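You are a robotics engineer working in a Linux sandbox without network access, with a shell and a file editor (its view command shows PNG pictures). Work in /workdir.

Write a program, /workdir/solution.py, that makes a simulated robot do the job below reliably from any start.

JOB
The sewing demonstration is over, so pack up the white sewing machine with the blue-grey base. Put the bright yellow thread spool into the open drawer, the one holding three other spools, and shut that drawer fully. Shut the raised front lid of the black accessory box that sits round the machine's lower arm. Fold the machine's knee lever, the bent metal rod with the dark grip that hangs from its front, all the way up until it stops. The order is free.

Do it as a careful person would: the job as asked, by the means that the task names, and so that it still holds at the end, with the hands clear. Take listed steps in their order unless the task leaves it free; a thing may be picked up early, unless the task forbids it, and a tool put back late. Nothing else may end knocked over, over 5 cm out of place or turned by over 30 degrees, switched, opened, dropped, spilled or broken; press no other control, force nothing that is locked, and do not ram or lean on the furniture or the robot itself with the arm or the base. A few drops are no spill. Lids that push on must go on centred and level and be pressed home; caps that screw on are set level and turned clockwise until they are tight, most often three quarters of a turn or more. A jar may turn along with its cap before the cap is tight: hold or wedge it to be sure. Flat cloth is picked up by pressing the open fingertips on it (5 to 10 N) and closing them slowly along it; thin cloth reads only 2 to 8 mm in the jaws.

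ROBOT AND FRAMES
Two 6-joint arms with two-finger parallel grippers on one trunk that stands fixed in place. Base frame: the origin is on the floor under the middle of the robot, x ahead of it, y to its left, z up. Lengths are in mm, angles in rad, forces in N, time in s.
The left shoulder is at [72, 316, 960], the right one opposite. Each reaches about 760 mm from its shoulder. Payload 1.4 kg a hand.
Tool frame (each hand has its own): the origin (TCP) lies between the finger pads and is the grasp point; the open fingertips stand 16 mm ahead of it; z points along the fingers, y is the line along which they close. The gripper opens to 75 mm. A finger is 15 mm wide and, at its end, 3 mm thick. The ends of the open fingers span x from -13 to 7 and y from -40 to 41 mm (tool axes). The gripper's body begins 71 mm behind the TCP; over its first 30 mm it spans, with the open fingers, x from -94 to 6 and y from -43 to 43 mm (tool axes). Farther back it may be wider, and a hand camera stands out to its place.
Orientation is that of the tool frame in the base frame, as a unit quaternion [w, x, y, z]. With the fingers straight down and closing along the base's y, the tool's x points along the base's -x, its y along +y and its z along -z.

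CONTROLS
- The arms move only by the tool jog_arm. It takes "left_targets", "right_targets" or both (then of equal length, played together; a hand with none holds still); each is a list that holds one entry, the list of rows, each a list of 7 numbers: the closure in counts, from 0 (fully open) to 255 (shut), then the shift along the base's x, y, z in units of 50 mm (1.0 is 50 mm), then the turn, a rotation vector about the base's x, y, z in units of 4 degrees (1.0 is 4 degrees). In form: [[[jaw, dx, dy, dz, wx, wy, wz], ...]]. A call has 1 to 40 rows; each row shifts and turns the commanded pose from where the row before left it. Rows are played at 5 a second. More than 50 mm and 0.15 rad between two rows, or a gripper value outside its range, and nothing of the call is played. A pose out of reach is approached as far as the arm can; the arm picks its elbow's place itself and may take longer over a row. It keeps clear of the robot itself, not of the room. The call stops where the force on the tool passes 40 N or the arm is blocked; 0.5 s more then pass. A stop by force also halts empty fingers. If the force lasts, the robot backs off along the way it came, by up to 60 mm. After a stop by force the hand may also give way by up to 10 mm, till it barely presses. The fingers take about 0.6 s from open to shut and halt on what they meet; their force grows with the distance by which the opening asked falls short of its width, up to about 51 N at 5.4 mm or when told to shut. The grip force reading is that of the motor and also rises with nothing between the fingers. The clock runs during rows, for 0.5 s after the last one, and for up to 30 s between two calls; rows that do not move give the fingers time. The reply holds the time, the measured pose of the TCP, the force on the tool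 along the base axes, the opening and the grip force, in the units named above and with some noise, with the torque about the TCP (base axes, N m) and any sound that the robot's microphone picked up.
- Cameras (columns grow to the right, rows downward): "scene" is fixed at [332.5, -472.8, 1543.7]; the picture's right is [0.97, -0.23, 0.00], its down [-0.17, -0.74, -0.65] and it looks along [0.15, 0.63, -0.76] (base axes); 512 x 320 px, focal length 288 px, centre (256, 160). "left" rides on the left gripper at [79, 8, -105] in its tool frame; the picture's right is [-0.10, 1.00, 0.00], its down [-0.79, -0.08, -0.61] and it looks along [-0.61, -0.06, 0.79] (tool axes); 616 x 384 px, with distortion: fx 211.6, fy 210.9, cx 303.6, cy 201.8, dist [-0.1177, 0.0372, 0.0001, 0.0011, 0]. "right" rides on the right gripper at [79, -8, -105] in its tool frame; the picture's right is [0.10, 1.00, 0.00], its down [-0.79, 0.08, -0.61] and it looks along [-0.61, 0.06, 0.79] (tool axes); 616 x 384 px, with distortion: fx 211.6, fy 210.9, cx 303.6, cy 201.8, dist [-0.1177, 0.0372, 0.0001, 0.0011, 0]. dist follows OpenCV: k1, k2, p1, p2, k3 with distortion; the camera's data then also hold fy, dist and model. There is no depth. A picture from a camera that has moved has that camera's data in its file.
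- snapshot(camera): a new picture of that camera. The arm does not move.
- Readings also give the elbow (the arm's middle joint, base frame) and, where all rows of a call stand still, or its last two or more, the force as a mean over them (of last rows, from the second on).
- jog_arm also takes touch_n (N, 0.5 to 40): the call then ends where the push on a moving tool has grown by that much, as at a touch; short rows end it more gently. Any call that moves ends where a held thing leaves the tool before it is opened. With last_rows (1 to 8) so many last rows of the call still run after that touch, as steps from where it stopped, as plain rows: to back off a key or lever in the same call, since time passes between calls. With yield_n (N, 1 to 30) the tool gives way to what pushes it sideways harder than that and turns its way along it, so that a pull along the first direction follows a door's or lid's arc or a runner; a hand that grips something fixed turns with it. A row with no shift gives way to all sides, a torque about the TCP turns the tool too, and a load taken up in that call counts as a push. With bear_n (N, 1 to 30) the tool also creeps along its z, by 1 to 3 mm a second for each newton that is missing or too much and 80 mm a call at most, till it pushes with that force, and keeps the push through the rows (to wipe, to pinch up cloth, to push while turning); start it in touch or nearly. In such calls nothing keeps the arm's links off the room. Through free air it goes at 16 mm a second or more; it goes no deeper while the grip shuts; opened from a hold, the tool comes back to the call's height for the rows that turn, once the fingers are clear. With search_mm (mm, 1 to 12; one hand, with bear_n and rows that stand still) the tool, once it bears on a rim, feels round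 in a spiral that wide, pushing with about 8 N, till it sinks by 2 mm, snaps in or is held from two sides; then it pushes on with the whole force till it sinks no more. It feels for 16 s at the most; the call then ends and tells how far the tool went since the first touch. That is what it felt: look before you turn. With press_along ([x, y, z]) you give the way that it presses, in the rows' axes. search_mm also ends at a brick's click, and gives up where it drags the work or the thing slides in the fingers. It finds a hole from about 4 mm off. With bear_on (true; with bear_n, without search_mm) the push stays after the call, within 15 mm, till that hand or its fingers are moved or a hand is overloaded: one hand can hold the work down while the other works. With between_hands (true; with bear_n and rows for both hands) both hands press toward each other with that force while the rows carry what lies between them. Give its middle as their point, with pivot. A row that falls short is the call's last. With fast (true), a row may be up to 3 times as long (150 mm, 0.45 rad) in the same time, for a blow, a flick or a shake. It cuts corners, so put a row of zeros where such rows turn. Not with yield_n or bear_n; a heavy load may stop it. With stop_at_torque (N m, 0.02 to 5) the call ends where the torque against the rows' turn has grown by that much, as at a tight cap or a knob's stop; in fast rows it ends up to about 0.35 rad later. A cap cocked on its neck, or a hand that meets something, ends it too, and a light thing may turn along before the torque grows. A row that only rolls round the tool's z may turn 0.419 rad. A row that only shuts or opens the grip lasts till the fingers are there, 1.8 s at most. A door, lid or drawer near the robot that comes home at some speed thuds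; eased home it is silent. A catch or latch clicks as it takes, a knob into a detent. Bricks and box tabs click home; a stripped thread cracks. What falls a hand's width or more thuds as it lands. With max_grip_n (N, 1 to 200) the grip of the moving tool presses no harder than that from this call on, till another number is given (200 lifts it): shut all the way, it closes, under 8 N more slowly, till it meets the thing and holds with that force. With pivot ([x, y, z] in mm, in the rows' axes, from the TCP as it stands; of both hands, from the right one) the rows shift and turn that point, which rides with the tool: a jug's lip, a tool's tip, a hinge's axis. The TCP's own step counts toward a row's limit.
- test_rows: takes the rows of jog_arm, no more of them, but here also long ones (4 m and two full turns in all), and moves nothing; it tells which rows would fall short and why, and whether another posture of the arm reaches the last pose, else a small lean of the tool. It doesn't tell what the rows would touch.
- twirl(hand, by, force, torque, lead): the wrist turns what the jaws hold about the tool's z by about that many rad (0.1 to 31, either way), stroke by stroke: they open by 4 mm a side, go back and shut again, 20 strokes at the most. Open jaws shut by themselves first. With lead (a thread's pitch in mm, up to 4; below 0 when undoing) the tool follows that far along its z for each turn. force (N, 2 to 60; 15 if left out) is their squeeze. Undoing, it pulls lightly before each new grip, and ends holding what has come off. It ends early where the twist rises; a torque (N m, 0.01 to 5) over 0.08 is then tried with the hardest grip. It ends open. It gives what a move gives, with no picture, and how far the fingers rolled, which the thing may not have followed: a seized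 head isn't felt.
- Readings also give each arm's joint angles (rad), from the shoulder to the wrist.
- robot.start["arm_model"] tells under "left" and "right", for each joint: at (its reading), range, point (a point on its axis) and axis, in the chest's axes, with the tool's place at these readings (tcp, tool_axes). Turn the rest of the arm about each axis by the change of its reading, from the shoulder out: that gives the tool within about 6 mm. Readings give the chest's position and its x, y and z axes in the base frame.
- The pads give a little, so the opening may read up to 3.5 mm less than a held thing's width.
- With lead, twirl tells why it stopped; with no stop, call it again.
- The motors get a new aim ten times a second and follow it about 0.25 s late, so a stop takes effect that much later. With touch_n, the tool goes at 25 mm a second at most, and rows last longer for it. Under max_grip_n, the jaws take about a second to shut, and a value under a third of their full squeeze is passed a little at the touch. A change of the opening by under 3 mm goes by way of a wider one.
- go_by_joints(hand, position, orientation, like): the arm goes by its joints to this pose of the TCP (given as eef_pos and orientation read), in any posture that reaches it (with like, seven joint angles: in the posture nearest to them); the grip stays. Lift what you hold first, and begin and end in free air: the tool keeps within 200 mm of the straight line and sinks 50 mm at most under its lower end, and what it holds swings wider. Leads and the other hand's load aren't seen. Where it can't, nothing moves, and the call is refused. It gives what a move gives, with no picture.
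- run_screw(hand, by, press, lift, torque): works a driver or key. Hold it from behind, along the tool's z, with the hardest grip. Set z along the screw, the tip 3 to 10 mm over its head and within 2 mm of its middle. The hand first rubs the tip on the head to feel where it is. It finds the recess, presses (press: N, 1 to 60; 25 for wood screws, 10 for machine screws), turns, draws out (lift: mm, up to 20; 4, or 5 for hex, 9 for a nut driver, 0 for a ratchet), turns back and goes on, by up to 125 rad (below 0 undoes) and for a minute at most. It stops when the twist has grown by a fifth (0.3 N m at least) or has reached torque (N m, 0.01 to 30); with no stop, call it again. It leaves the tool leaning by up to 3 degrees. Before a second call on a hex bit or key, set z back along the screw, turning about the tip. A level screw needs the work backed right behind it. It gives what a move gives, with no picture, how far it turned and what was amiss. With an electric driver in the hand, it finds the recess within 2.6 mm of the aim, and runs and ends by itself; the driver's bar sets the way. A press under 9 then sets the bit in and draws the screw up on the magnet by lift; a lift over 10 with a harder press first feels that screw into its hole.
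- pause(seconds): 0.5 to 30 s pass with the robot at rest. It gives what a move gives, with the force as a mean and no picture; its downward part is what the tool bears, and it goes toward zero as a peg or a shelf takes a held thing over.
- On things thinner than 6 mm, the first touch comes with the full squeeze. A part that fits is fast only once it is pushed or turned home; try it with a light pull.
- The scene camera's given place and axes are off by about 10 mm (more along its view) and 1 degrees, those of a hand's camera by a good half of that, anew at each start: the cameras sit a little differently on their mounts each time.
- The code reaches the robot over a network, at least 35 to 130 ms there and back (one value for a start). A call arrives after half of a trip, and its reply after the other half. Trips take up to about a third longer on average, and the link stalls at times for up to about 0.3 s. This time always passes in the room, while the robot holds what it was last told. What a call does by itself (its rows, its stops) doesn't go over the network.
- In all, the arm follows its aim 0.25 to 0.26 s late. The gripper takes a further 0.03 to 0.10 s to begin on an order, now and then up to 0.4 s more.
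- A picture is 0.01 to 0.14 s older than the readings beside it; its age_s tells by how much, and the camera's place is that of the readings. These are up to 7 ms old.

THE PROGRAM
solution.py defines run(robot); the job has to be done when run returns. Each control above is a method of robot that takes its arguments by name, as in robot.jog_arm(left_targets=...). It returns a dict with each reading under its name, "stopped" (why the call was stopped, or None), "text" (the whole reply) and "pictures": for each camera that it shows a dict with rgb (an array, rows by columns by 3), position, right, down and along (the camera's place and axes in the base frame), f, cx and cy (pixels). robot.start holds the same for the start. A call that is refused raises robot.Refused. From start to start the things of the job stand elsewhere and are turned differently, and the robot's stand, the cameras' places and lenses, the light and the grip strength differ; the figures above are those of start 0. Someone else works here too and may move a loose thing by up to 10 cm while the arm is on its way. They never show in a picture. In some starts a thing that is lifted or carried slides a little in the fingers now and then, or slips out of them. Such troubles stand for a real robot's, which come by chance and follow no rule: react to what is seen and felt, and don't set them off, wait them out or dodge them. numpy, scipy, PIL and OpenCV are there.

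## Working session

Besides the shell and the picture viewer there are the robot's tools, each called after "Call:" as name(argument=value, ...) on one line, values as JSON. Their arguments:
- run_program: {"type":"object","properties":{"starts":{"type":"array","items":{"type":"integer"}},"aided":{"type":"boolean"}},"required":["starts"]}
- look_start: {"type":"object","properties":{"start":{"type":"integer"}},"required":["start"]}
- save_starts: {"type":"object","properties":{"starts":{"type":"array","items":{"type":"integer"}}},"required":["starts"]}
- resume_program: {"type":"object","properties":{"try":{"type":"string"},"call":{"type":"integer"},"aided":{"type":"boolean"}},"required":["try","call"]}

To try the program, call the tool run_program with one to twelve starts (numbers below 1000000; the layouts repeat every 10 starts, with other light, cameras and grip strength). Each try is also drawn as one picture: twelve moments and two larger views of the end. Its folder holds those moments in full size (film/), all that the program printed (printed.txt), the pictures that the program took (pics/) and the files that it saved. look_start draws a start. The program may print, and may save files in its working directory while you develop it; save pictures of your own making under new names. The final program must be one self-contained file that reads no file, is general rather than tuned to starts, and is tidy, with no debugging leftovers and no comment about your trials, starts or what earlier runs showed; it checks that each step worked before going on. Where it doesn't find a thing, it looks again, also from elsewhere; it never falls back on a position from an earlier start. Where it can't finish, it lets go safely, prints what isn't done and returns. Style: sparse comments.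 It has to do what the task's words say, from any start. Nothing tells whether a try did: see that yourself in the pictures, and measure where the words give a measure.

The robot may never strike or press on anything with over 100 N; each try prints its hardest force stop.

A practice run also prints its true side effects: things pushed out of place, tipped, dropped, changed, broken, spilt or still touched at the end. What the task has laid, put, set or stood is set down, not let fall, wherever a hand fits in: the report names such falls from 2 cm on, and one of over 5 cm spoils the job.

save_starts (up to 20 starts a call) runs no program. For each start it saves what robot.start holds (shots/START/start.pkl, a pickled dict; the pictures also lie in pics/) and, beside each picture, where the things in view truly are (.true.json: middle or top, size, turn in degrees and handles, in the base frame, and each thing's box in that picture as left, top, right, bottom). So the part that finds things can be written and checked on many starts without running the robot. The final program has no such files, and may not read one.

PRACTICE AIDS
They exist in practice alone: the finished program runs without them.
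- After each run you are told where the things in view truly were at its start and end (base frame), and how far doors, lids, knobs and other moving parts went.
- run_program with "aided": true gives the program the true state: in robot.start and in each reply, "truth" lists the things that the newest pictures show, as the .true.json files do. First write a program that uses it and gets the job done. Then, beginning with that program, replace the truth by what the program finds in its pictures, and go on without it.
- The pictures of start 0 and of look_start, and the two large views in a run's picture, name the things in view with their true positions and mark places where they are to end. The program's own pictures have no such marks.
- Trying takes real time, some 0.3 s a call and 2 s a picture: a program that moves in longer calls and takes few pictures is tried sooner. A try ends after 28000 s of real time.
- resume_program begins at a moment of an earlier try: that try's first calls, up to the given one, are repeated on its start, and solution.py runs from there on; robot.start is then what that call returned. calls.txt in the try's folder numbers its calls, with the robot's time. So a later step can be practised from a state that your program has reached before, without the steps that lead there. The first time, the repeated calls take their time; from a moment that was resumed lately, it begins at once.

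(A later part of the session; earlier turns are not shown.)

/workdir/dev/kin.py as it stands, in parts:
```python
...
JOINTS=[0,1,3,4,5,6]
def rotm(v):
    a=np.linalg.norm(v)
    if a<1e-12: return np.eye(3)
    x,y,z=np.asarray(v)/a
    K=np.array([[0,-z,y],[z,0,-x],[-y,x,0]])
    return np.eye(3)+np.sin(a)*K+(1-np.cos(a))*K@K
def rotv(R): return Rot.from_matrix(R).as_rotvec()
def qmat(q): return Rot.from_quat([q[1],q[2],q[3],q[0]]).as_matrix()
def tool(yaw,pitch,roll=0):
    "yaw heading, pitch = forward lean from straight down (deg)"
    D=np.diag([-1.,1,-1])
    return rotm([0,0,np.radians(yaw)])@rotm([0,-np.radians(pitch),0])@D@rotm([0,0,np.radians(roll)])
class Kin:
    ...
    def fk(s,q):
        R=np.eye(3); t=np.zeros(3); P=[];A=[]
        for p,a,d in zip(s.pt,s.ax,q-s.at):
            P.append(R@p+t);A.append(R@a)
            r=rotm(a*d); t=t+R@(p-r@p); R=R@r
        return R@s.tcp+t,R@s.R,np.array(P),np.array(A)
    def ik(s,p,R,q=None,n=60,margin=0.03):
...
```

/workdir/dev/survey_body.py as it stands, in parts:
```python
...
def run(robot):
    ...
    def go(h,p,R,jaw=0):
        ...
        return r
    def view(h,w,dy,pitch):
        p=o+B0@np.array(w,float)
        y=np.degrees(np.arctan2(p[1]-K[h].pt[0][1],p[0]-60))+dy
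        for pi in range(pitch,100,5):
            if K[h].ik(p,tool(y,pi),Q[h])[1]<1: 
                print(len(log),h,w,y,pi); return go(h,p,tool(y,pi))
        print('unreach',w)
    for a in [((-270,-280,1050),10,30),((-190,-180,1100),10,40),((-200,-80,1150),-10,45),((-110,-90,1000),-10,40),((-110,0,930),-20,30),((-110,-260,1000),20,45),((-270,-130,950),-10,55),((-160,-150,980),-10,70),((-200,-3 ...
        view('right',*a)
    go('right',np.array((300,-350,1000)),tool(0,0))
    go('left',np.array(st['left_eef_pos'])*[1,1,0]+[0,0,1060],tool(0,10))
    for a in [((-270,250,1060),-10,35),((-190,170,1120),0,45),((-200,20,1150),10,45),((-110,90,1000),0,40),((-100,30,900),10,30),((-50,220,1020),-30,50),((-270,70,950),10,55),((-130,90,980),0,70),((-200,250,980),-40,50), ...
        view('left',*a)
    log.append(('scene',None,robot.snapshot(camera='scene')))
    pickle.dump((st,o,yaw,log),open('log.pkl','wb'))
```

View /workdir/v/a.png

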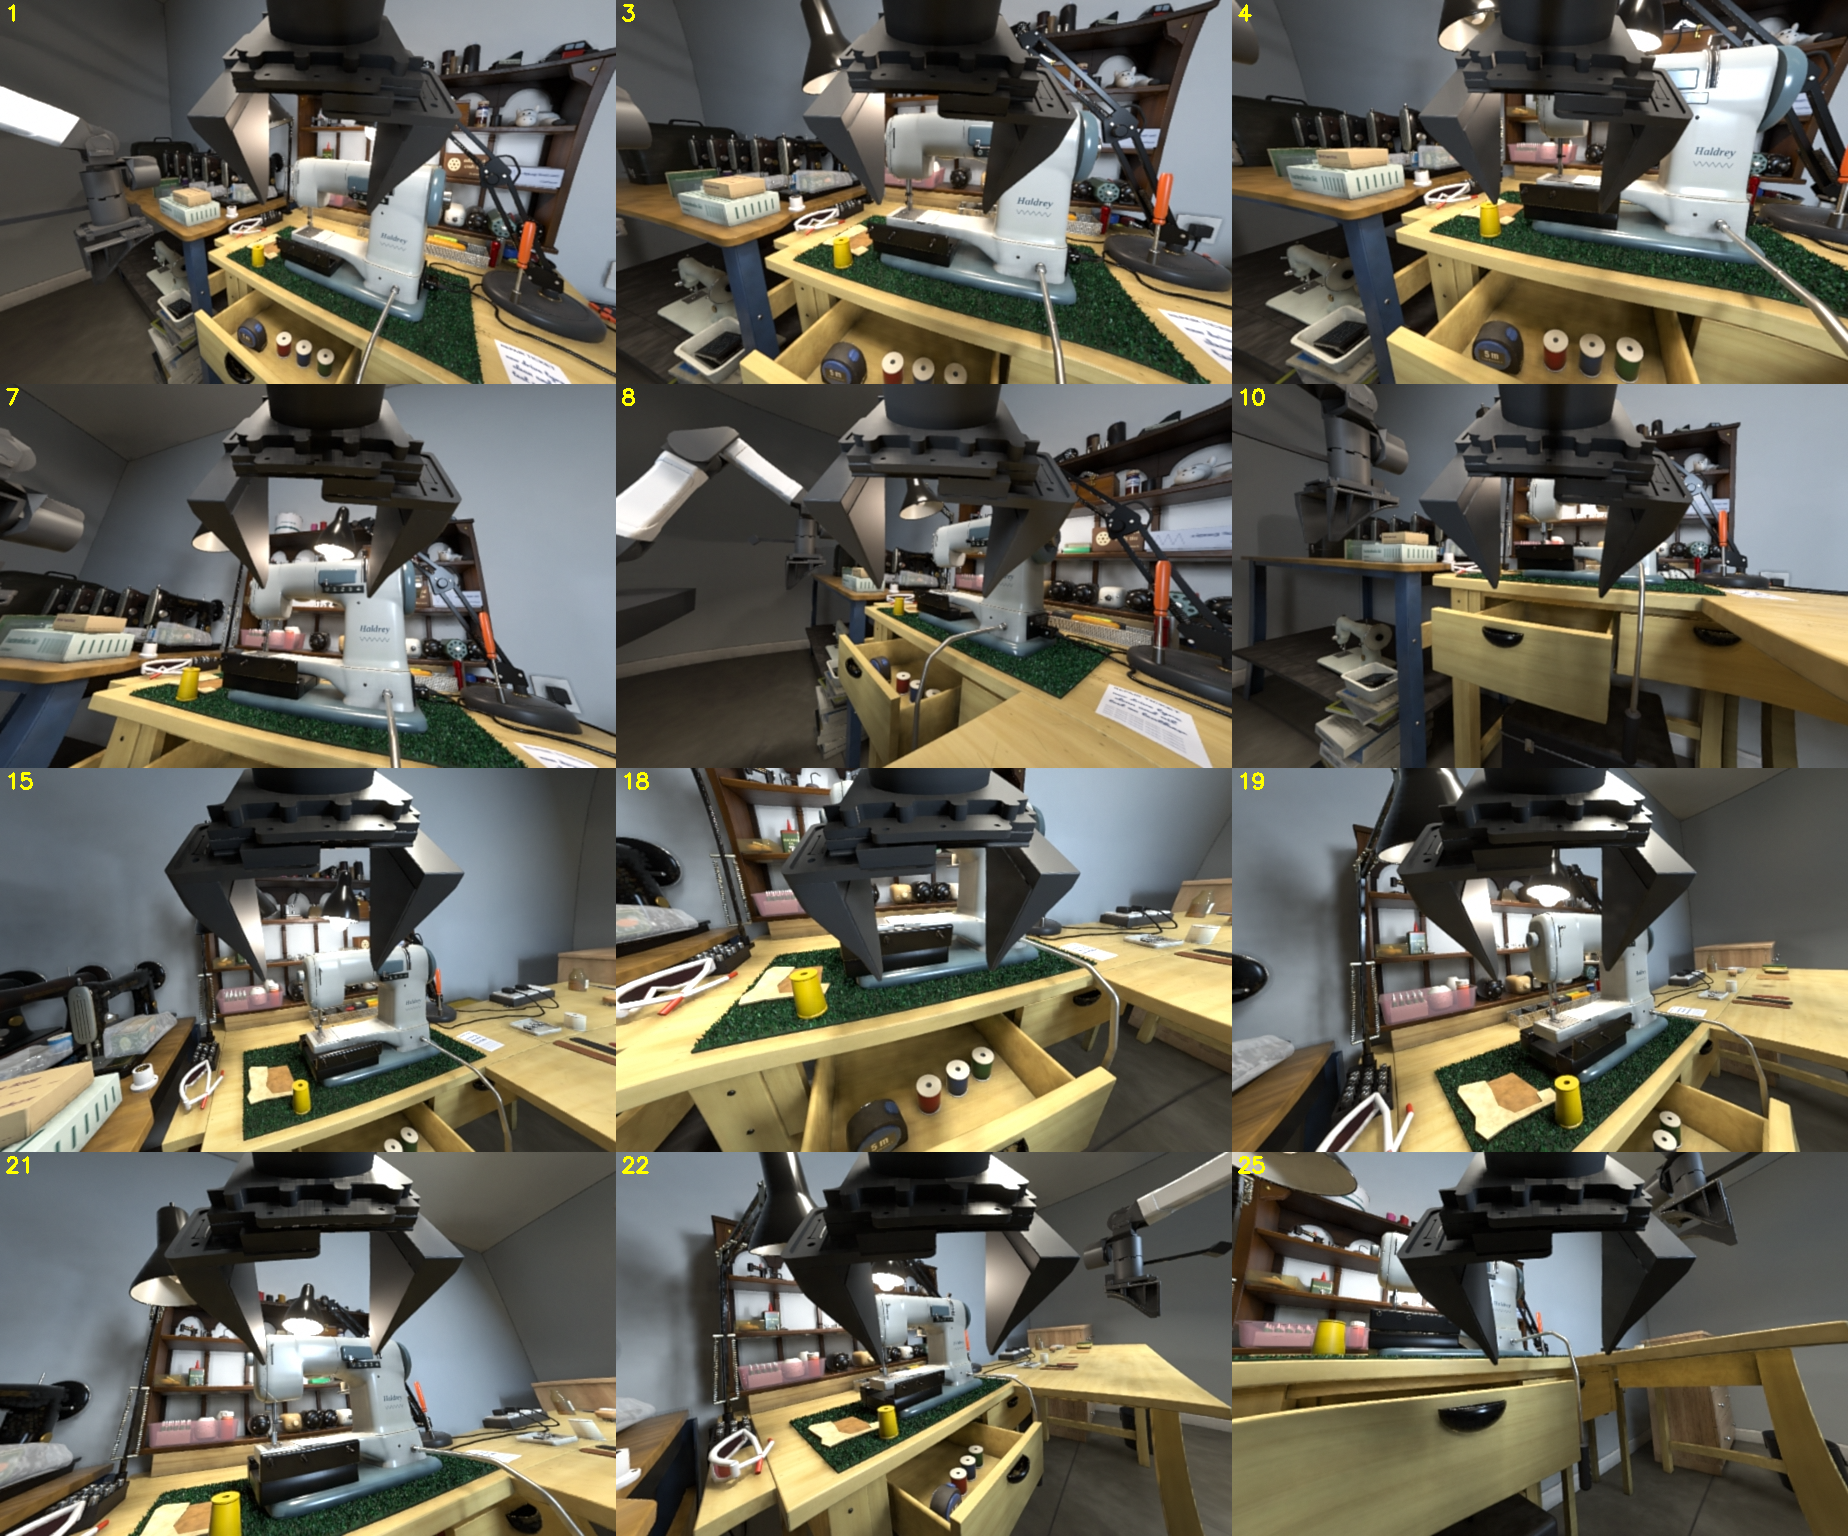

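```bash
cd /workdir; cat > dev/sfm.py <<'E'
import pickle,json,numpy as np,cv2,sys,os,glob
sys.path.insert(0,'/workdir/dev')
from kin import *
def frame(things):
    d=[t for t in things if t['name']=='notions drawer' and 'axis' in t][0]
    yaw=np.arctan2(-d['axis'][1],-d['axis'][0]); B=rotm([0,0,yaw])
    l=[t for t in things if t['name']=='accessory box front lid']
    o=np.array(d['centre'])*[1,1,0]+B@[4,0,0]
    o2=np.array(d['handles'][0])*[1,1,0]+B@[166,0,0]
    os_=[o,o2]+([np.array(l[0]['pivot'])*[1,1,0]-B@[65,20,0]] if l else [])
    return np.mean(os_,0),B
def shot_truth(i):
    return sum([json.load(open(f'/workdir/shots/{i}/pics/000_{c}.true.json'))['things'] for c in('scene','left','right')],[])
def mk(p,cam,o,B,tag,r):
    K=np.array([[p['f'],0,p['cx']],[0,p.get('fy',p['f']),p['cy']],[0,0,1]])
    R=Rot.from_matrix(B.T@np.array([p['right'],p['down'],p['along']]).T).as_matrix()
    return dict(rgb=p['rgb'],K=K,dist=np.array(p.get('dist',np.zeros(5))),R0=R,c0=B.T@(p['position']-o),cam=cam,tag=tag,o=o,B=B,r={k:v for k,v in (r or {}).items() if k not in('pictures','truth','text')})
def load():
    V=[]
    for f in('003_start2','003_start4'):
        st,o,yaw,log=pickle.load(open(f'/workdir/runs/{f}/log.pkl','rb'))
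        o,B=frame(st['truth'])
        for i,(h,r,s) in enumerate(log): V.append(mk(s['pictures'][h],h,o,B,(int(f[-1]),i),r))
    for i in range(20):
        s=pickle.load(open(f'/workdir/shots/{i}/start.pkl','rb')); o,B=frame(shot_truth(i))
        for c,p in s['pictures'].items(): V.append(mk(p,c,o,B,(i,-1),s))
    return V
def und(v,uv):
    return cv2.undistortPointsIter(np.asarray(uv,float).reshape(-1,1,2),v['K'],v['dist'],None,None,(3,50,1e-8)).reshape(-1,2)
def gmask(cam):
    m=np.full((384,616),255,np.uint8)
    cv2.fillPoly(m,[np.array([(243,160),(255,170),(245,295),(342,295),(345,170),(360,160),(480,300),(420,384),(125,384),(95,310)])],0)
    return m
if __name__=='__main__':
    V=load(); sift=cv2.SIFT_create(3000,contrastThreshold=0.02,enable_precise_upscale=True)
    for v in V:
        g=cv2.cvtColor(v['rgb'],cv2.COLOR_RGB2GRAY)
        k,d=sift.detectAndCompute(g,None if v['cam']=='scene' else gmask(v['cam']))
        v['uv']=np.array([a.pt for a in k]); v['n']=und(v,v['uv']); v['d']=np.sqrt(d/d.sum(1,keepdims=True)).astype(np.float32)
    print([len(v['uv']) for v in V])
    M={}
    for i,a in enumerate(V):
        for j in range(i):
            b=V[j]; S=a['d']@b['d'].T
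            k=S.argmax(1); s1=S[np.arange(len(k)),k]; back=S.argmax(0); S[np.arange(len(k)),k]=0; s2=S.max(1)
            ok=(back[k]==np.arange(len(k)))&((1-s1)<0.7*(1-s2))
            ia=np.nonzero(ok)[0]; ib=k[ok]
            if len(ia)<20: continue
            E,inl=cv2.findEssentialMat(a['n'][ia],b['n'][ib],np.eye(3),cv2.USAC_FAST,0.999,1.0/230)
            if E is None or E.shape!=(3,3) or inl.sum()<18: continue
            R1,R2,t=cv2.decomposeEssentialMat(E); Rr=b['R0'].T@a['R0']
            if min(np.linalg.norm(rotv(R@Rr.T)) for R in(R1,R2))>0.25: continue
            inl=inl.ravel()>0; M[i,j]=(ia[inl],ib[inl])
    print(len(M)); pickle.dump((V,M),open('/workdir/dev/m.pkl','wb'))
E
time python3 dev/sfm.py
```

```text
[1075, 1536, 1548, 1619, 1520, 1504, 1281, 1323, 1230, 1171, 1015, 1070, 692, 1052, 1144, 1190, 1196, 1288, 1134, 1154, 1170, 1058, 1218, 913, 883, 654, 829, 856, 705, 1129, 1048, 1032, 1082, 1243, 676, 800, 1040, 585, 487, 527, 548, 1042, 521, 874, 847, 913, 1079, 966, 708, 842, 548, 531, 434, 410, 613, 1286, 761, 334, 835, 889, 481, 459, 864, 686, 686, 808, 408, 837, 1267, 415, 693, 1235, 479, 497, 1503, 385, 576, 959, 485, 527, 665, 502, 494, 1375, 468, 655, 1331, 411, 869, 1447, 478, 502, 668, 544, 624, 967, 312, 1092, 808, 341, 581, 921, 455, 522, 1056, 398, 536, 626, 357, 455, 981, 478, 519, 960, 539, 496]
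778
real	4m15.542s
user	8m19.891s
sys	0m1.092s
```

```bash
cd /workdir; cat > dev/ba.py <<'E'
from sfm import *
import scipy.sparse as sp, scipy.sparse.linalg as spl
np.set_printoptions(precision=1,suppress=True,linewidth=150)
V,M=pickle.load(open('/workdir/dev/m.pkl','rb'))
par={};mem={}
def find(a):
    if a not in par: par[a]=a; mem[a]={a[0]:a[1]}
    while par[a]!=a: par[a]=par[par[a]]; a=par[a]
    return a
for (i,j),(ia,ib) in sorted(M.items(),key=lambda m:-len(m[1][0])):
    for a,b in zip(ia,ib):
        x,y=find((i,a)),find((j,b))
        if x!=y and not(mem[x].keys()&mem[y].keys()): par[y]=x; mem[x].update(mem.pop(y))
T=[t for t in mem.values() if len(t)>=4]; print(len(T))
R=np.array([v['R0'] for v in V]); C=np.array([v['c0'] for v in V]); F=np.array([v['K'][0,0] for v in V])
def tri(t,thr):
    c=np.array(list(t)); n=np.array([V[i]['n'][k] for i,k in t.items()])
    while len(c)>=4:
        d=np.einsum('nij,nj->ni',R[c],np.c_[n,np.ones(len(n))]); d/=np.linalg.norm(d,axis=1)[:,None]
        if (d@d.T).min()>0.99: return
        P=np.eye(3)-d[:,:,None]*d[:,None]; X=np.linalg.solve(P.sum(0),np.einsum('nij,nj->i',P,C[c]))
        x=np.einsum('nji,nj->ni',R[c],X-C[c]); e=np.linalg.norm(x[:,:2]/x[:,2:]-n,axis=1)*F[c]+1e3*(x[:,2]<60)
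        if e.max()<thr: return X,c,n
        k=e.argmax(); c=np.delete(c,k); n=np.delete(n,k,0)
sc=np.array([v['cam']=='scene' for v in V])
for thr,s in((30,4),(12,1.5),(4,0.7),(2,0.5),(1.5,0.5)):
    tr=[x for x in(tri(t,thr) for t in T) if x]
    X=np.array([t[0] for t in tr]); ci=np.concatenate([t[1] for t in tr]); n=np.vstack([t[2] for t in tr]); pi=np.concatenate([[k]*len(t[1]) for k,t in enumerate(tr)])
    for it in range(15):
        x=np.einsum('nji,nj->ni',R[ci],X[pi]-C[ci]); z=x[:,2]; r=(x[:,:2]/x[:,2:]-n)*F[ci,None]
        w=1/np.sqrt(1+(r**2).sum(1)/s**2)/s
        D=np.zeros((len(x),2,3)); D[:,0,0]=D[:,1,1]=1/z; D[:,:,2]=-x[:,:2]/z[:,None]**2; D*=(F[ci]*w)[:,None,None]
        JX=np.einsum('nab,ncb->nac',D,R[ci]); JR=np.cross(D,x[:,None,:]); Jc=np.concatenate([JR,-JX],2)
        N=len(x); rows=np.arange(2*N).reshape(N,2,1)
        A=sp.csr_matrix((Jc.ravel(),(np.broadcast_to(rows,Jc.shape).ravel(),np.broadcast_to(ci[:,None,None]*6+np.arange(6),Jc.shape).ravel())),shape=(2*N,6*len(V)))
        Bm=sp.csr_matrix((JX.ravel(),(np.broadcast_to(rows,JX.shape).ravel(),np.broadcast_to(pi[:,None,None]*3+np.arange(3),JX.shape).ravel())),shape=(2*N,3*len(X)))
        rr=(r*w[:,None]).ravel()
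        pr=np.array([np.r_[rotv(v['R0'].T@R[k]),C[k]-v['c0']] for k,v in enumerate(V)]).ravel()
        pw=np.where(sc[:,None],1/np.array([.012]*3+[8]*3)**2,1/np.array([.05]*3+[10]*3)**2).ravel()
        H=np.zeros((len(X),3,3)); np.add.at(H,pi,np.einsum('nai,naj->nij',JX,JX)); Hi=sp.block_diag(np.linalg.inv(H+1e-5*np.eye(3))).tocsr()
        W=A.T@Bm; S=(A.T@A-W@Hi@W.T).toarray()+np.diag(pw); gx=Bm.T@rr
        dc=-np.linalg.solve(S,A.T@rr+pw*pr-W@(Hi@gx)); dx=-(Hi@(gx+W.T@dc))
        dc=dc.reshape(-1,6); X+=dx.reshape(-1,3); C+=dc[:,3:]; R=np.array([a@rotm(d[:3]) for a,d in zip(R,dc)])
    print(thr,len(X),N,np.median(np.linalg.norm(r,axis=1)))
for k,v in enumerate(V):
    v['R']=R[k];v['c']=C[k];v['nobs']=(ci==k).sum()
    if k<28 or k>=54 and k<84: print(v['tag'],v['cam'],v['nobs'],v['B']@(C[k]-v['c0']),np.degrees(v['B']@rotv(R[k]@v['R0'].T)))
desc=[];dX=[]
for k,t in enumerate(tr):
    for c,nn in zip(t[1],t[2]):
        desc.append(V[c]['d'][np.abs(V[c]['n']-nn).sum(1).argmin()]); dX.append(k)
for v in V: del v['d']
pickle.dump((V,X,np.array(desc),np.array(dX)),open('/workdir/dev/ba.pkl','wb'))
E
cd dev; time python3 ba.py
```

```text
2540
30 1778 13623 0.6999618740345882
12 1745 13495 0.5603861597260931
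4 1679 12754 0.44381078270624263
2 1545 11299 0.36675444375371413
1.5 1441 10220 0.33560082638849076
(2, 0) right 201 [-14.7  -4.8   7.4] [ 3.6 -0.6  0.3]
(2, 1) right 188 [-14.7  -9.7   5.6] [3.2 0.  1. ]
(2, 2) right 178 [-16.3  -8.7   5.4] [2.9 0.6 1.5]
(2, 3) right 128 [-14.2  -6.1   6.3] [3.1 0.4 1.4]
(2, 4) right 101 [-13.1  -8.    6.7] [3.  0.9 1.2]
(2, 5) right 141 [-13.8  -8.9   4. ] [ 3.3 -0.4  1.4]
(2, 6) right 150 [-16.5  -8.9   1.5] [2.6 0.4 2. ]
(2, 7) right 89 [-17.2  -6.3  -1. ] [ 2.  -0.2  3. ]
(2, 8) right 42 [-16.7  -9.2   4.5] [ 3.4 -0.9  0.6]
(2, 9) right 176 [-15.5  -7.    5.8] [3.2 0.5 1.2]
(2, 10) right 72 [-15.2  -7.9   2.5] [2.8 0.4 1.8]
(2, 11) right 170 [-15.1  -5.3   8. ] [3.3 0.6 0.7]
(2, 12) right 129 [-7.3  0.7  9.1] [ 3.6 -2.1 -1.3]
(2, 13) left 128 [-6.9  8.2  3.8] [-1.6 -3.2  0.9]
(2, 14) left 110 [-7.8  8.2  5.6] [-1.5 -3.2  0.5]
(2, 15) left 143 [-7.5  8.5  7.2] [-1.9 -2.6  0.1]
(2, 16) left 157 [-7.1  7.   5.7] [-2.4 -1.9  0.1]
(2, 17) left 145 [-6.3  7.1  6.6] [-2.  -2.2  0.1]
(2, 18) left 79 [-5.   8.8  4.4] [-2.4 -2.   0.6]
(2, 19) left 85 [-5.3 11.6  6.5] [-1.5 -2.7  0.1]
(2, 20) left 103 [-8.5  5.6  7.5] [-2.2 -2.  -0.1]
(2, 21) left 80 [-9.1  7.8  8.6] [-1.5 -2.4 -0.5]
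(2, 22) left 80 [-5.   8.7  6.6] [-1.4 -3.1  0.3]
(2, 23) left 90 [-3.6  4.8  4.1] [-2.6 -2.1  0.6]
(2, 24) left 29 [-5.1  5.1  8.2] [-2.2 -2.1  0.1]
(2, 25) left 7 [-1.7  7.5  5.3] [-2.4 -2.  -0.3]
(2, 26) left 96 [-4.6  4.4  3.9] [-2.7 -2.   0.6]
(2, 27) scene 165 [ 5.7  8.  -2.5] [-0.4  0.5 -0.9]
(4, 26) left 26 [10.4 -3.  -1.6] [ 2.8 -1.  -1. ]
(4, 27) scene 273 [ 5.5 -7.1 -4.5] [ 0.1 -0.4 -0.5]
(0, -1) scene 113 [-3.1  4.7 -0.8] [ 0.8 -0.6 -0.1]
(0, -1) right 18 [ 5.   5.1 -6.3] [0.9 0.6 0.5]
(0, -1) left 16 [-2.1  0.3 -3.2] [-0.5 -3.4  0.6]
(1, -1) scene 19 [ 2.1  4.9 -1.6] [ 0.3 -0.3 -0.1]
(1, -1) right 126 [ 0.5  7.8 -4.6] [-0.4 -1.5  0.7]
(1, -1) left 73 [ 4.3 -1.5  1.3] [-0.4  2.8  2.6]
(2, -1) scene 161 [ 5.9  8.1 -2.9] [-0.4  0.5 -0.9]
(2, -1) right 89 [-6.9 -1.1 11.4] [ 3.7 -1.4 -1.3]
(2, -1) left 125 [-6.8  8.5  1.5] [-1.7 -3.5  1.5]
(3, -1) scene 103 [  2.   11.4 -12.8] [0.2 0.5 0.7]
(3, -1) right 15 [-3.8  8.8  0. ] [-0.2 -2.7 -2.5]
(3, -1) left 13 [1.1 1.3 7. ] [ 1.6 -0.8  1.4]
(4, -1) scene 240 [ 5.4 -7.3 -4.7] [ 0.1 -0.4 -0.5]
(4, -1) right 19 [  4.6   4.8 -17.5] [-1.8  0.   2. ]
(4, -1) left 5 [-4.9  0.8  3.5] [ 1.4  0.2 -0.6]
(5, -1) scene 187 [  0.2   6.1 -13.5] [ 0.7  0.3 -1. ]
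(5, -1) right 128 [  8.7  -3.  -11.5] [-1.1 -0.1  3.2]
(5, -1) left 76 [-9.7  7.5  8.1] [-2.2 -0.7  2.4]
(6, -1) scene 213 [ 1.4 -3.  -1.4] [-0.6  0.9 -0. ]
(6, -1) right 21 [-7.9 10.9 -2.6] [ 0.1 -1.1 -0.9]
(6, -1) left 2 [-2.6 -0.6  0.2] [-2.5  2.3 -1. ]
(7, -1) scene 107 [  0.2  15.4 -10. ] [-0.5  0.4 -0.3]
(7, -1) right 125 [ 5.3 -2.2 -6.7] [-1.2  0.4  3.3]
(7, -1) left 75 [-1.5 10.8 -5.3] [-1.5 -1.3 -1.4]
(8, -1) scene 159 [-9.7 -4.4 18.1] [-0.3 -0.6  0.8]
(8, -1) right 134 [ 0.4 -2.2  8.7] [ 0.6 -0.2  0.8]
(8, -1) left 76 [-7.6  0.5  5.3] [0.  0.8 0.9]
(9, -1) scene 155 [ 9.7  0.8 -4.1] [-1.1 -0.8 -0.2]
real	0m8.379s
user	0m7.821s
sys	0m0.507s
```

```bash
cd /workdir/dev; cat > ortho.py <<'E'
from sfm import *
def proj(v,P):
    x=(P-v['c'])@v['R']; z=np.maximum(x[...,2],1e-3); a,b=x[...,0]/z,x[...,1]/z; k1,k2,p1,p2,_=v['dist']; r=a*a+b*b
    g=1+k1*r+k2*r*r
    u=(a*g+2*p1*a*b+p2*(r+2*a*a))*v['K'][0,0]+v['K'][0,2]; w=(b*g+p1*(r+2*b*b)+2*p2*a*b)*v['K'][1,1]+v['K'][1,2]
    return np.stack([u,w],-1),x[...,2]
def ortho(V,ax,val,ra,rb,s=2,sel=lambda v:True,grid=50):
    a=np.arange(ra[1],ra[2],np.sign(ra[2]-ra[1])/s); b=np.arange(rb[1],rb[2],np.sign(rb[2]-rb[1])/s)
    P=np.zeros((len(b),len(a),3)); P[...,ax]=val; P[...,ra[0]]=a; P[...,rb[0]]=b[:,None]
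    L=[]
    for v in V:
        if v['nobs']<40 or not sel(v): continue
        uv,z=proj(v,P); uv=np.clip(uv,-10,1000).astype(np.float32)
        im=cv2.remap(v['rgb'],uv,None,cv2.INTER_CUBIC).astype(np.float16)
        m=cv2.remap(np.full(v['rgb'].shape[:2],255,np.uint8) if v['cam']=='scene' else gmask(v['cam']),uv,None,cv2.INTER_NEAREST)
        im[(m==0)|(z<20)]=np.nan; L.append(im)
    print(len(L)); L=np.sort(np.array(L[:24]),0); n=(~np.isnan(L)).sum(0)
    im=np.nan_to_num(np.take_along_axis(L,(np.maximum(n-1,0)//2)[None],0)[0]).astype(np.uint8)[...,::-1].copy()
    for x in range(-1000,1500,grid):
        i=abs(a-x).argmin()
        if abs(a[i]-x)<1: im[::3,i]=(255,0,255); cv2.putText(im,str(x),(int(i)+2,12),0,0.45,(0,0,255),1)
        i=abs(b-x).argmin()
        if abs(b[i]-x)<1: im[i,::3]=(255,0,255); cv2.putText(im,str(x),(2,int(i)-2),0,0.45,(0,0,255),1)
    return im
if __name__=='__main__':
    V,X,_,_=pickle.load(open('ba.pkl','rb'))
    cv2.imwrite('../v/a.png',ortho(V,2,804,(1,480,-520),(0,380,-220),1.6,lambda v:v['c'][2]>1080))
E
python3 ortho.py
```

```text
32
```

View /workdir/v/a.png

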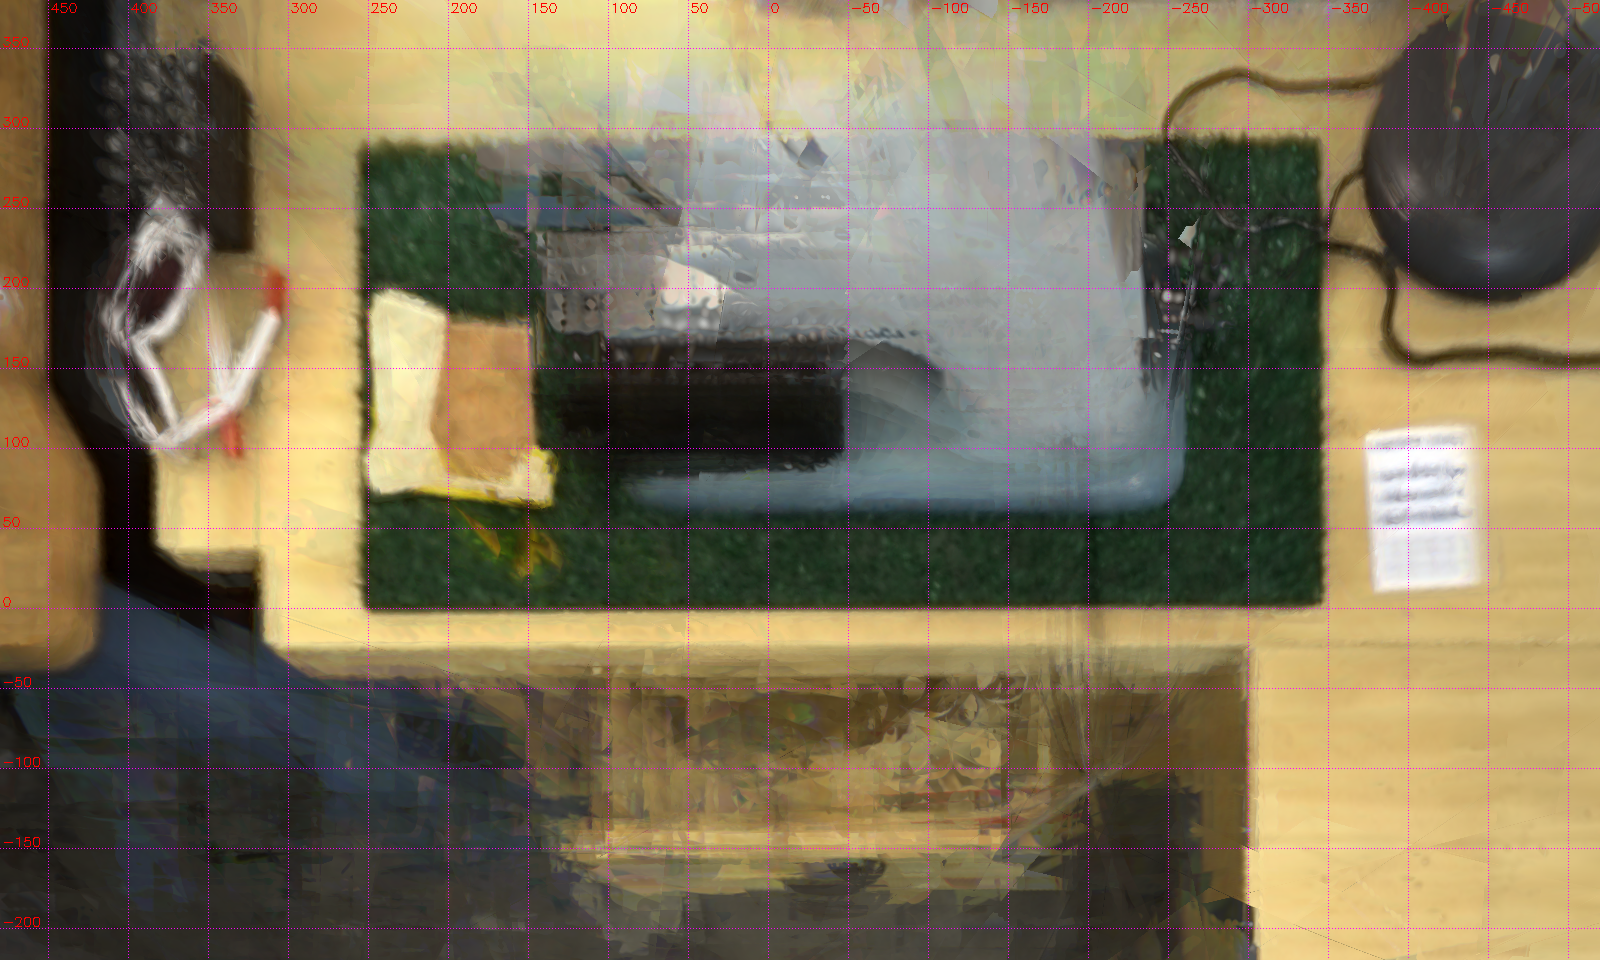

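```bash
cd /workdir/dev; cat > gauge.py <<'E'
from ortho import *
from scipy.optimize import minimize,least_squares
from scipy.ndimage import map_coordinates as mc
np.set_printoptions(precision=1,suppress=True,linewidth=150)
V,X,D,dX=pickle.load(open('ba.pkl','rb'))
G=[v for v in V if v['nobs']>60]
for v in G: v['g']=cv2.GaussianBlur(v['rgb'].astype(np.float32),(0,0),0.5); v['m']=np.full(v['rgb'].shape[:2],255,np.uint8) if v['cam']=='scene' else gmask(v['cam'])
def samp(v,P,w):
    uv,z=proj(v,P); c=uv.T[::-1]
    if (z<30).any() or (mc(v['m'],c,order=0)==0).any(): return None
    return sum(wi*mc(v['g'][...,k],c,order=1) for k,wi in enumerate(w) if wi)
def fit(P,N,w,views=G):
    def f(d):
        s=0
        for v in views:
            a=samp(v,np.vstack([P+d-1.5*N,P+d+1.5*N]),w)
            if a is not None: s+=np.mean(a[:len(P)]-a[len(P):])
        return -s
    return minimize(f,np.zeros(3),method='Nelder-Mead',options=dict(initial_simplex=np.vstack([np.zeros(3),2*np.eye(3)]),xatol=0.05)).x
t=np.linspace(0,2*np.pi,24,endpoint=False); N=np.c_[np.cos(t),np.sin(t),0*t]
A=[];Bq=[]
for c in[(-20,9,678),(-10,-43,678),(0,-95,678)]:
    d=fit(c+18*N,N,(0,0,1)); print(c,d); A.append(c+d);Bq.append(c)
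q=np.array([[682,-353,800],[687,-423,800],[787,-416,800],[782,-346,800]])-[670,31,-0.5]
P=np.vstack([np.linspace(q[i],q[(i+1)%4],10)[1:-1] for i in range(4)]); Nn=np.repeat([[-1,0,0],[0,-1,0],[1,0,0],[0,1,0]],8,0)
d=fit(P,Nn,(-1,0,1)); print(q.mean(0),d); A.append(q.mean(0)+d);Bq.append(q.mean(0))
for k in(2,4):
    vs=[v for v in G if v['tag'][0]%10==k]; v=vs[0]
    c=v['B'].T@(np.array([t for t in shot_truth(k) if t['name']=='thread spool'][0]['centre'])-v['o'])+[0,0,25]
    d=fit(c+2*N,N,(-1,-1,0),vs); print(c,d); A.append(c+d);Bq.append(c)
A=np.array(A);Bq=np.array(Bq,float);m=np.array([0,0,780.])
f=lambda p,A:(A-m)@rotm(p[:3]).T*(1+p[6])+m+p[3:6]
r=least_squares(lambda p:np.r_[(f(p,A)-Bq).ravel(),p[:3]/0.005,p[6]/0.005],np.zeros(7)); p=r.x; print(np.degrees(p[:3]),p[3:6],p[6]*100,r.fun)
for v in V: v['c']=f(p,v['c']); v['R']=rotm(p[:3])@v['R']; v.pop('g',0); v.pop('m',0)
pickle.dump((V,f(p,X),D,dX),open('map.pkl','wb'))
E
python3 gauge.py
cat > tomo.py <<'E'
from ortho import *
from scipy.ndimage import maximum_filter
V,X,_,_=pickle.load(open('map.pkl','rb'))
G=[v for v in V if v['nobs']>60]
def tomo(ax,lo,hi,ra,rb,s=1,z=3,npk=18):
    a=np.arange(ra[1],ra[2],np.sign(ra[2]-ra[1])/s); b=np.arange(rb[1],rb[2],np.sign(rb[2]-rb[1])/s)
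    P=np.zeros((len(b),len(a),3),np.float32); P[...,ra[0]]=a; P[...,rb[0]]=b[:,None]; S=0
    for v in G:
        acc=0;mm=0;g=np.sqrt(v['rgb'].astype(np.float32)); M=np.full(g.shape[:2],255,np.uint8) if v['cam']=='scene' else gmask(v['cam'])
        for t in np.linspace(lo,hi,8):
            P[...,ax]=t; uv,zz=proj(v,P); uv=np.clip(uv,-10,1000).astype(np.float32)
            im=cv2.remap(g,uv,None,cv2.INTER_CUBIC,borderMode=cv2.BORDER_REPLICATE); m=(cv2.remap(M,uv,None,cv2.INTER_NEAREST)>0)&(zz>30)
            acc=acc+np.concatenate(np.gradient(im,axis=(0,1)),2)*m[...,None]
        S=S+np.linalg.norm(acc,axis=2)
    S=S-cv2.GaussianBlur(S,(0,0),4*s)*0.85
    pk=np.argwhere(S==maximum_filter(S,5*s)); pk=sorted(pk,key=lambda p:-S[tuple(p)])[:npk]
    print(ax,lo,hi,[(float(a[j]),float(b[i]),int(S[i,j])) for i,j in pk])
    im=cv2.cvtColor(cv2.resize(np.clip(S/S.max()*400,0,255).astype(np.uint8),None,fx=z/s,fy=z/s),cv2.COLOR_GRAY2BGR)
    for x in range(-1000,1500,50):
        i=abs(a-x).argmin()
        if abs(a[i]-x)<1: i=int((i+.5)*z/s); im[::6,i]=(255,0,255); cv2.putText(im,str(x),(i+2,12),0,0.45,(0,255,255),1)
        i=abs(b-x).argmin()
        if abs(b[i]-x)<1: i=int((i+.5)*z/s); im[i,::6]=(255,0,255); cv2.putText(im,str(x),(2,i-2),0,0.45,(0,255,255),1)
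    return im
if __name__=='__main__':
    a=tomo(1,-50,90,(0,-190,140),(2,920,600),1,2.5,24); b=tomo(0,-125,-50,(1,180,-320),(2,920,600),1,2.5)
    tomo(2,650,750,(1,330,-200),(0,40,-180)); tomo(0,5,70,(1,330,200),(2,820,760),2,npk=5); tomo(0,5,200,(1,-320,-370),(2,820,760),2,npk=3); tomo(1,160,250,(0,260,320),(2,820,780),2,npk=3)
    cv2.imwrite('../v/a.png',np.hstack([a,b]))
E
time python3 tomo.py
```

```text
(-20, 9, 678) [ 0.6  1.5 -0.5]
(-10, -43, 678) [ 0.5  1.7 -0.5]
(0, -95, 678) [ 0.5  1.9 -0.7]
[  64.5 -415.5  800.5] [ 2.4  2.  -1.5]
[ 29. 142. 858.] [-0.6  0.6  0.4]
[ 15.2  67.7 858. ] [-0.1  0.2  0.4]
[-0.2  0.1 -0.2] [-0.3 -1.1  0.3] 0.10064934201692684 [ 0.2  0.1 -0.4 -0.   0.2 -0.2 -0.3  0.3 -0.2  0.4  0.2  0.2 -0.2 -0.2  0.2 -0.1 -0.7  0.5 -0.7  0.2 -0.9  0.2]
1 -50 90 [(1.0, 801.0, 1062), (66.0, 828.0, 747), (-19.0, 774.0, 710), (-128.0, 753.0, 556), (-145.0, 751.0, 503), (58.0, 893.0, 456), (105.0, 868.0, 423), (-146.0, 627.0, 420), (-146.0, 738.0, 388), (107.0, 884.0, 322), (49.0, 895.0, 317), (46.0, 896.0, 310), (-67.0, 834.0, 261), (-39.0, 821.0, 260), (66.0, 891.0, 259), (-138.0, 614.0, 251), (73.0, 890.0, 245), (94.0, 886.0, 245), (-47.0, 825.0, 243), (-19.0, 797.0, 243), (37.0, 898.0, 226), (40.0, 897.0, 224), (13.0, 903.0, 218), (24.0, 749.0, 215)]
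0 -125 -50 [(-305.0, 799.0, 577), (159.0, 719.0, 452), (-157.0, 721.0, 381), (-153.0, 724.0, 279), (-304.0, 777.0, 217), (-202.0, 854.0, 202), (-200.0, 851.0, 190), (151.0, 719.0, 183), (-204.0, 850.0, 181), (-200.0, 846.0, 171), (-67.0, 757.0, 166), (-79.0, 752.0, 165), (148.0, 737.0, 160), (-202.0, 858.0, 157), (-200.0, 843.0, 156), (-44.0, 766.0, 153), (-31.0, 771.0, 145), (-204.0, 844.0, 142)]
2 650 750 [(169.0, -145.0, 456), (-172.0, 5.0, 355), (271.0, 3.0, 355), (-168.0, -145.0, 318), (-159.0, -148.0, 196), (-156.0, -149.0, 188), (-153.0, -150.0, 180), (162.0, -152.0, 162), (-175.0, -143.0, 158), (171.0, 6.0, 157), (183.0, -155.0, 131), (-89.0, -174.0, 129), (-116.0, -164.0, 126), (-25.0, -145.0, 125), (196.0, -164.0, 124), (-182.0, -140.0, 124), (-141.0, -155.0, 119), (-138.0, -156.0, 117)]
0 5 70 [(253.0, 804.5, 276), (318.5, 799.0, 146), (330.0, 820.0, 94), (242.5, 817.0, 71), (322.5, 814.5, 62)]
0 5 200 [(-349.0, 804.0, 267), (-327.0, 815.5, 64), (-338.0, 811.0, 63)]
1 160 250 [(289.0, 805.5, 129), (273.5, 810.5, 66), (315.0, 797.5, 31)]
real	0m17.512s
user	0m19.526s
sys	0m1.721s
```

View /workdir/v/a.png

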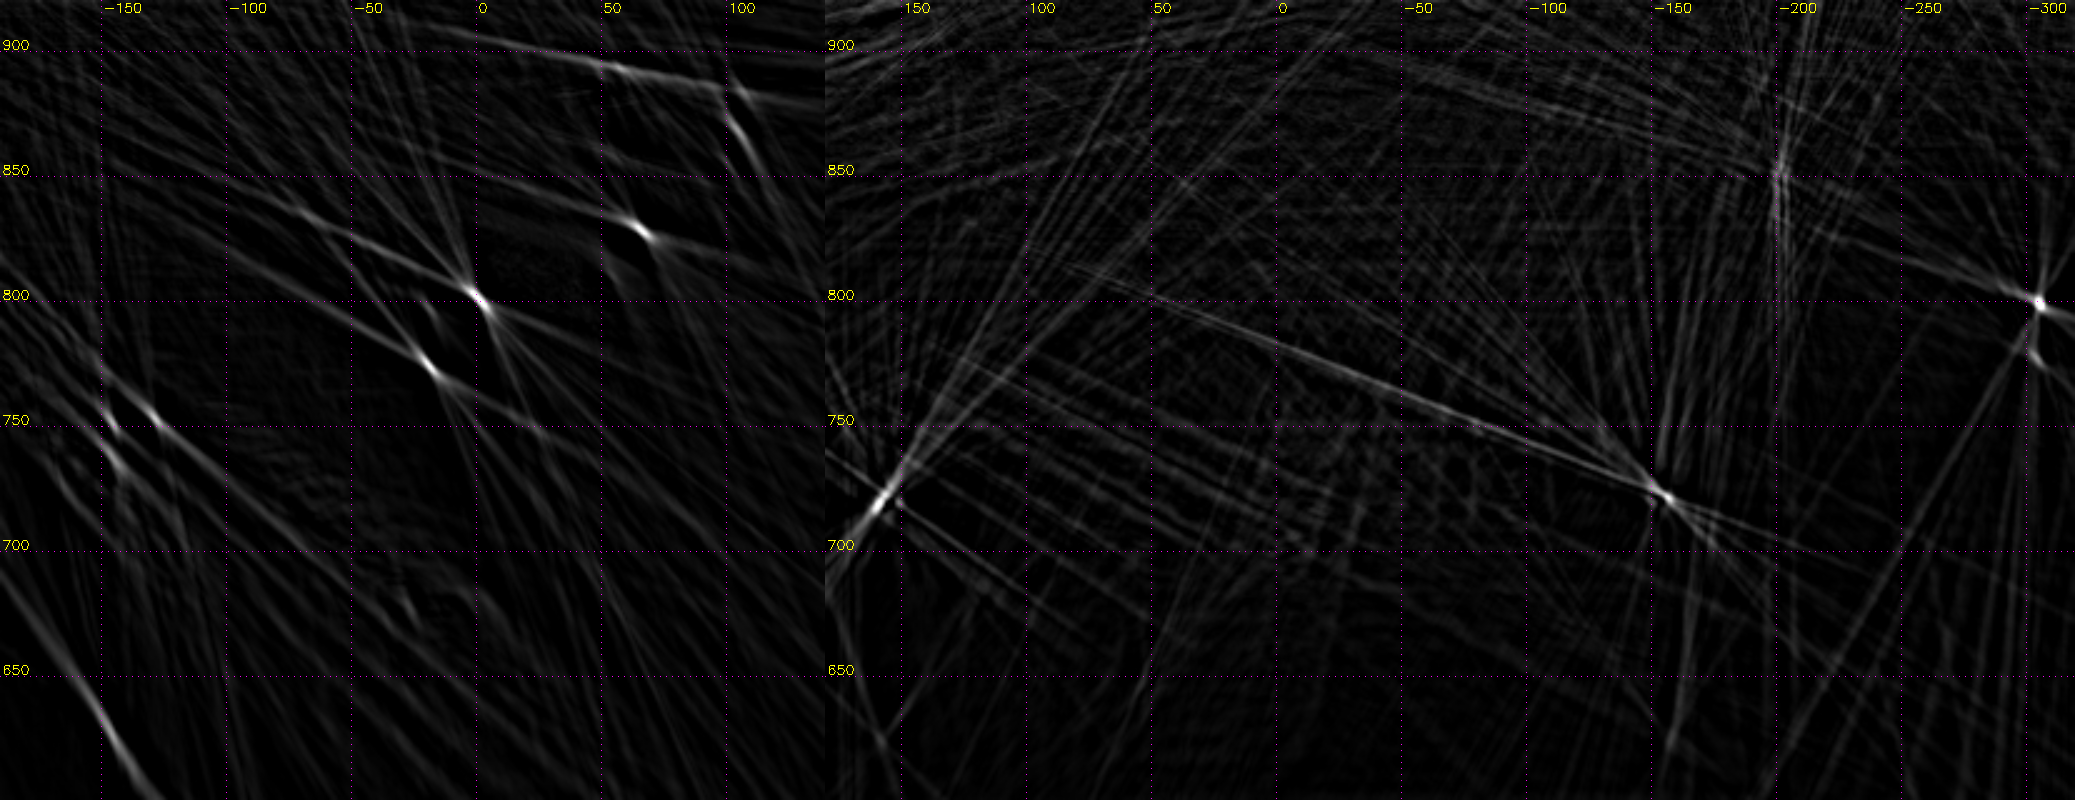

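```bash
cd /workdir/dev; cat > errm.py <<'E'
from ortho import *
from scipy.optimize import least_squares
np.set_printoptions(precision=2,suppress=True,linewidth=170)
V,X,_,_=pickle.load(open('map.pkl','rb'))
s=pickle.load(open('../shots/1/start.pkl','rb'))
K={h:Kin(s['arm_model'][h],np.array([0,0,960.])) for h in('left','right')}
def grav(k,q):
    p,R,P,A=k.fk(q); cm=[(P[1]+P[2])/2,(P[2]+P[3])/2,P[4],P[5],p+R@[-44,0,-90]]; m=[1.47,.98,.47,.4,.6]
    return np.array([sum(np.cross(cm[i]-P[j],[0,0,-9.81e-3*m[i]])@A[j] for i in range(max(j-1,0),5)) for j in range(6)])
for st in(2,4):
  for h in K:
    vs=[v for v in V if v['tag'][0]==st and v['cam']==h and v['nobs']>35]
    for v in vs:
        v['q']=np.array(v['r'][h+'_joint angles'])[JOINTS]; p,R,_,_=K[h].fk(v['q'])
        v['q']=K[h].ik(np.array(v['r'][h+'_eef_pos']),qmat(v['r'][h+'_orientation']),v['q'],margin=-1)[0]; p,R,_,_=K[h].fk(v['q'])
        v['tc']=R.T@(v['B']@v['c0']+v['o']-p); v['Rc']=R.T@v['B']@v['R0']; v['g']=grav(K[h],v['q'])
    print(st,h,len(vs),np.mean([v['tc'] for v in vs],0),np.std([v['tc'] for v in vs],0))
    for name,pr in(('off',[.04]*6+[.01]*3+[4]*3+[1e-6]*6+[1e-6]*6),('off+sag',[.04]*6+[.01]*3+[4]*3+[.005]*6+[1e-6]*6),('+base',[.04]*6+[.01]*3+[4]*3+[.005]*6+[.01]*3+[4]*3)):
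        pr=np.array(pr)
        def f(x,raw=False):
            y=x*pr;E=[]
            for v in vs:
                p,R,_,_=K[h].fk(v['q']+y[:6]+y[12:18]*v['g']); Rb=rotm(y[18:21]); p=Rb@(p-K[h].pt[0])+K[h].pt[0]+y[21:24]; R=Rb@R
                c=p+R@(v['tc']+y[9:12]); Rc=R@rotm(y[6:9])@v['Rc']
                E.append(np.r_[c-(v['B']@v['c']+v['o']),np.degrees(rotv(Rc@(v['B']@v['R']).T))])
            E=np.array(E)
            return E if raw else np.r_[(E/[.7,.7,.7,.1,.1,.1]).ravel(),x]
        r=least_squares(f,np.zeros(24)); y=r.x*pr
        print('  ',name,'rms',np.sqrt((f(r.x,1)**2).mean(0)),'dq',np.degrees(y[:6]),'cam',np.degrees(y[6:9]),y[9:12],'sag',np.degrees(y[13:16]))
    print([ (K[h].fk(v['q']+y[:6]+y[12:18]*v['g'])[0]-K[h].fk(v['q'])[0]).round().tolist() for v in vs[:4]])
E
python3 errm.py
```

```text
2 left 13 [  79.12    7.06 -103.8 ] [0.32 0.26 0.14]
   off rms [1.44 2.51 3.2  0.12 0.17 0.11] dq [-0.73 -1.54  1.63 -2.5  -1.91  0.15] cam [-0.3 -0.6 -0.2] [ 3.57  4.59 -9.64] sag [0. 0. 0.]
   off+sag rms [1.48 2.51 2.09 0.16 0.14 0.11] dq [-0.72 -2.61  3.61 -3.05 -1.7   0.18] cam [-0.08 -0.62 -0.19] [ 3.27  4.59 -8.69] sag [ 0.11 -0.33  0.66]
   +base rms [0.47 0.84 0.53 0.07 0.06 0.11] dq [-0.65 -0.29 -0.18 -2.85 -1.88  0.11] cam [-0.34 -0.31 -0.24] [-0.77  5.51 -4.9 ] sag [0.05 0.08 0.35]
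[[11.0, -1.0, -1.0], [9.0, -2.0, 3.0], [8.0, -2.0, 4.0], [7.0, -5.0, 3.0]]
2 right 14 [  78.91   -7.56 -104.21] [0.22 0.14 0.18]
   off rms [1.41 0.84 1.72 0.09 0.21 0.22] dq [-1.06 -0.93  1.17 -0.59 -3.15  0.39] cam [-0.42 -0.61 -0.09] [  6.42   1.89 -15.18] sag [0. 0. 0.]
   off+sag rms [1.28 0.82 1.21 0.08 0.08 0.2 ] dq [-1.03 -1.55  1.03 -0.71 -3.    0.41] cam [-0.55 -0.81 -0.08] [  6.02   1.8  -13.99] sag [0.06 0.02 0.44]
   +base rms [0.9  0.82 0.77 0.05 0.06 0.14] dq [-0.88 -1.01  0.38 -0.48 -3.39  0.84] cam [-0.47 -0.68 -0.15] [  4.19   4.41 -12.22] sag [0.04 0.07 0.2 ]
[[-3.0, 5.0, 1.0], [-4.0, 2.0, 2.0], [-3.0, 2.0, 1.0], [-2.0, 1.0, 0.0]]
4 left 7 [  79.25    8.04 -103.86] [0.15 0.15 0.16]
   off rms [1.07 1.05 1.4  0.18 0.14 0.14] dq [ 0.91  0.65 -1.    2.48  1.94 -1.24] cam [-0.5  -0.51 -0.1 ] [-8.48  3.63  5.97] sag [0. 0. 0.]
   off+sag rms [1.08 1.   1.5  0.15 0.12 0.14] dq [ 0.97  0.26 -1.47  2.22  2.34 -1.19] cam [-0.14 -0.53 -0.1 ] [-8.76  3.58  6.69] sag [0.04 0.09 0.26]
   +base rms [0.96 0.24 1.09 0.08 0.08 0.13] dq [ 0.91  0.13 -0.69  2.24  2.01 -1.04] cam [-0.32 -0.75 -0.07] [-6.27  2.69  5.58] sag [0.06 0.09 0.34]
[[-4.0, 8.0, -5.0], [-6.0, 6.0, -8.0], [-6.0, 4.0, -11.0], [-8.0, 4.0, -9.0]]
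4 right 9 [  79.45   -7.76 -104.92] [0.19 0.21 0.13]
   off rms [0.78 1.02 0.74 0.12 0.08 0.11] dq [ 0.86 -0.19  0.12  0.07  1.98 -1.36] cam [ 0.41  0.41 -0.29] [-5.95  5.12 16.39] sag [0. 0. 0.]
   off+sag rms [0.66 0.97 0.51 0.11 0.07 0.11] dq [ 0.78 -0.92  0.19 -0.26  1.83 -1.4 ] cam [ 0.51  0.45 -0.32] [-5.97  5.59 17.35] sag [0.05 0.03 0.24]
   +base rms [0.27 0.85 0.59 0.06 0.07 0.1 ] dq [ 0.52 -0.19 -0.56 -0.    1.76 -1.57] cam [ 0.28  0.55 -0.16] [-6.58  1.86 16.84] sag [0.03 0.08 0.14]
[[0.0, -1.0, -2.0], [1.0, -1.0, -2.0], [0.0, -2.0, -0.0], [-0.0, -1.0, -1.0]]
```

```bash
cd /workdir; python3 - <<'E'
s=open('dev/survey_body.py').read()
a=s.index("    for a in [((-270,-280,1050)")
open('dev/base_body.py','w').write(s[:a])
b=s[:a]+'''
    for j in (0,130,255,0): go('right',np.array((420,-450,900)),tool(-30,0),j)
    go('left',np.array((420,90,950)),tool(-75,35),0)
    for o_,j in (((30,0,30),0),((30,0,30),140),((30,0,-60),0),((30,0,-60),140),((30,0,-60),255),((60,70,0),0),((60,70,0),140)):
        go('right',np.array((400,-60,830)),tool(*o_),j)
        log.append(('left',log[-1][1],robot.snapshot(camera='left')))
    pickle.dump((st,o,yaw,log),open('log.pkl','wb'))
'''
open('solution.py','w').write(open('dev/kin.py').read()+b)
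E
```

```text
(no output)
```

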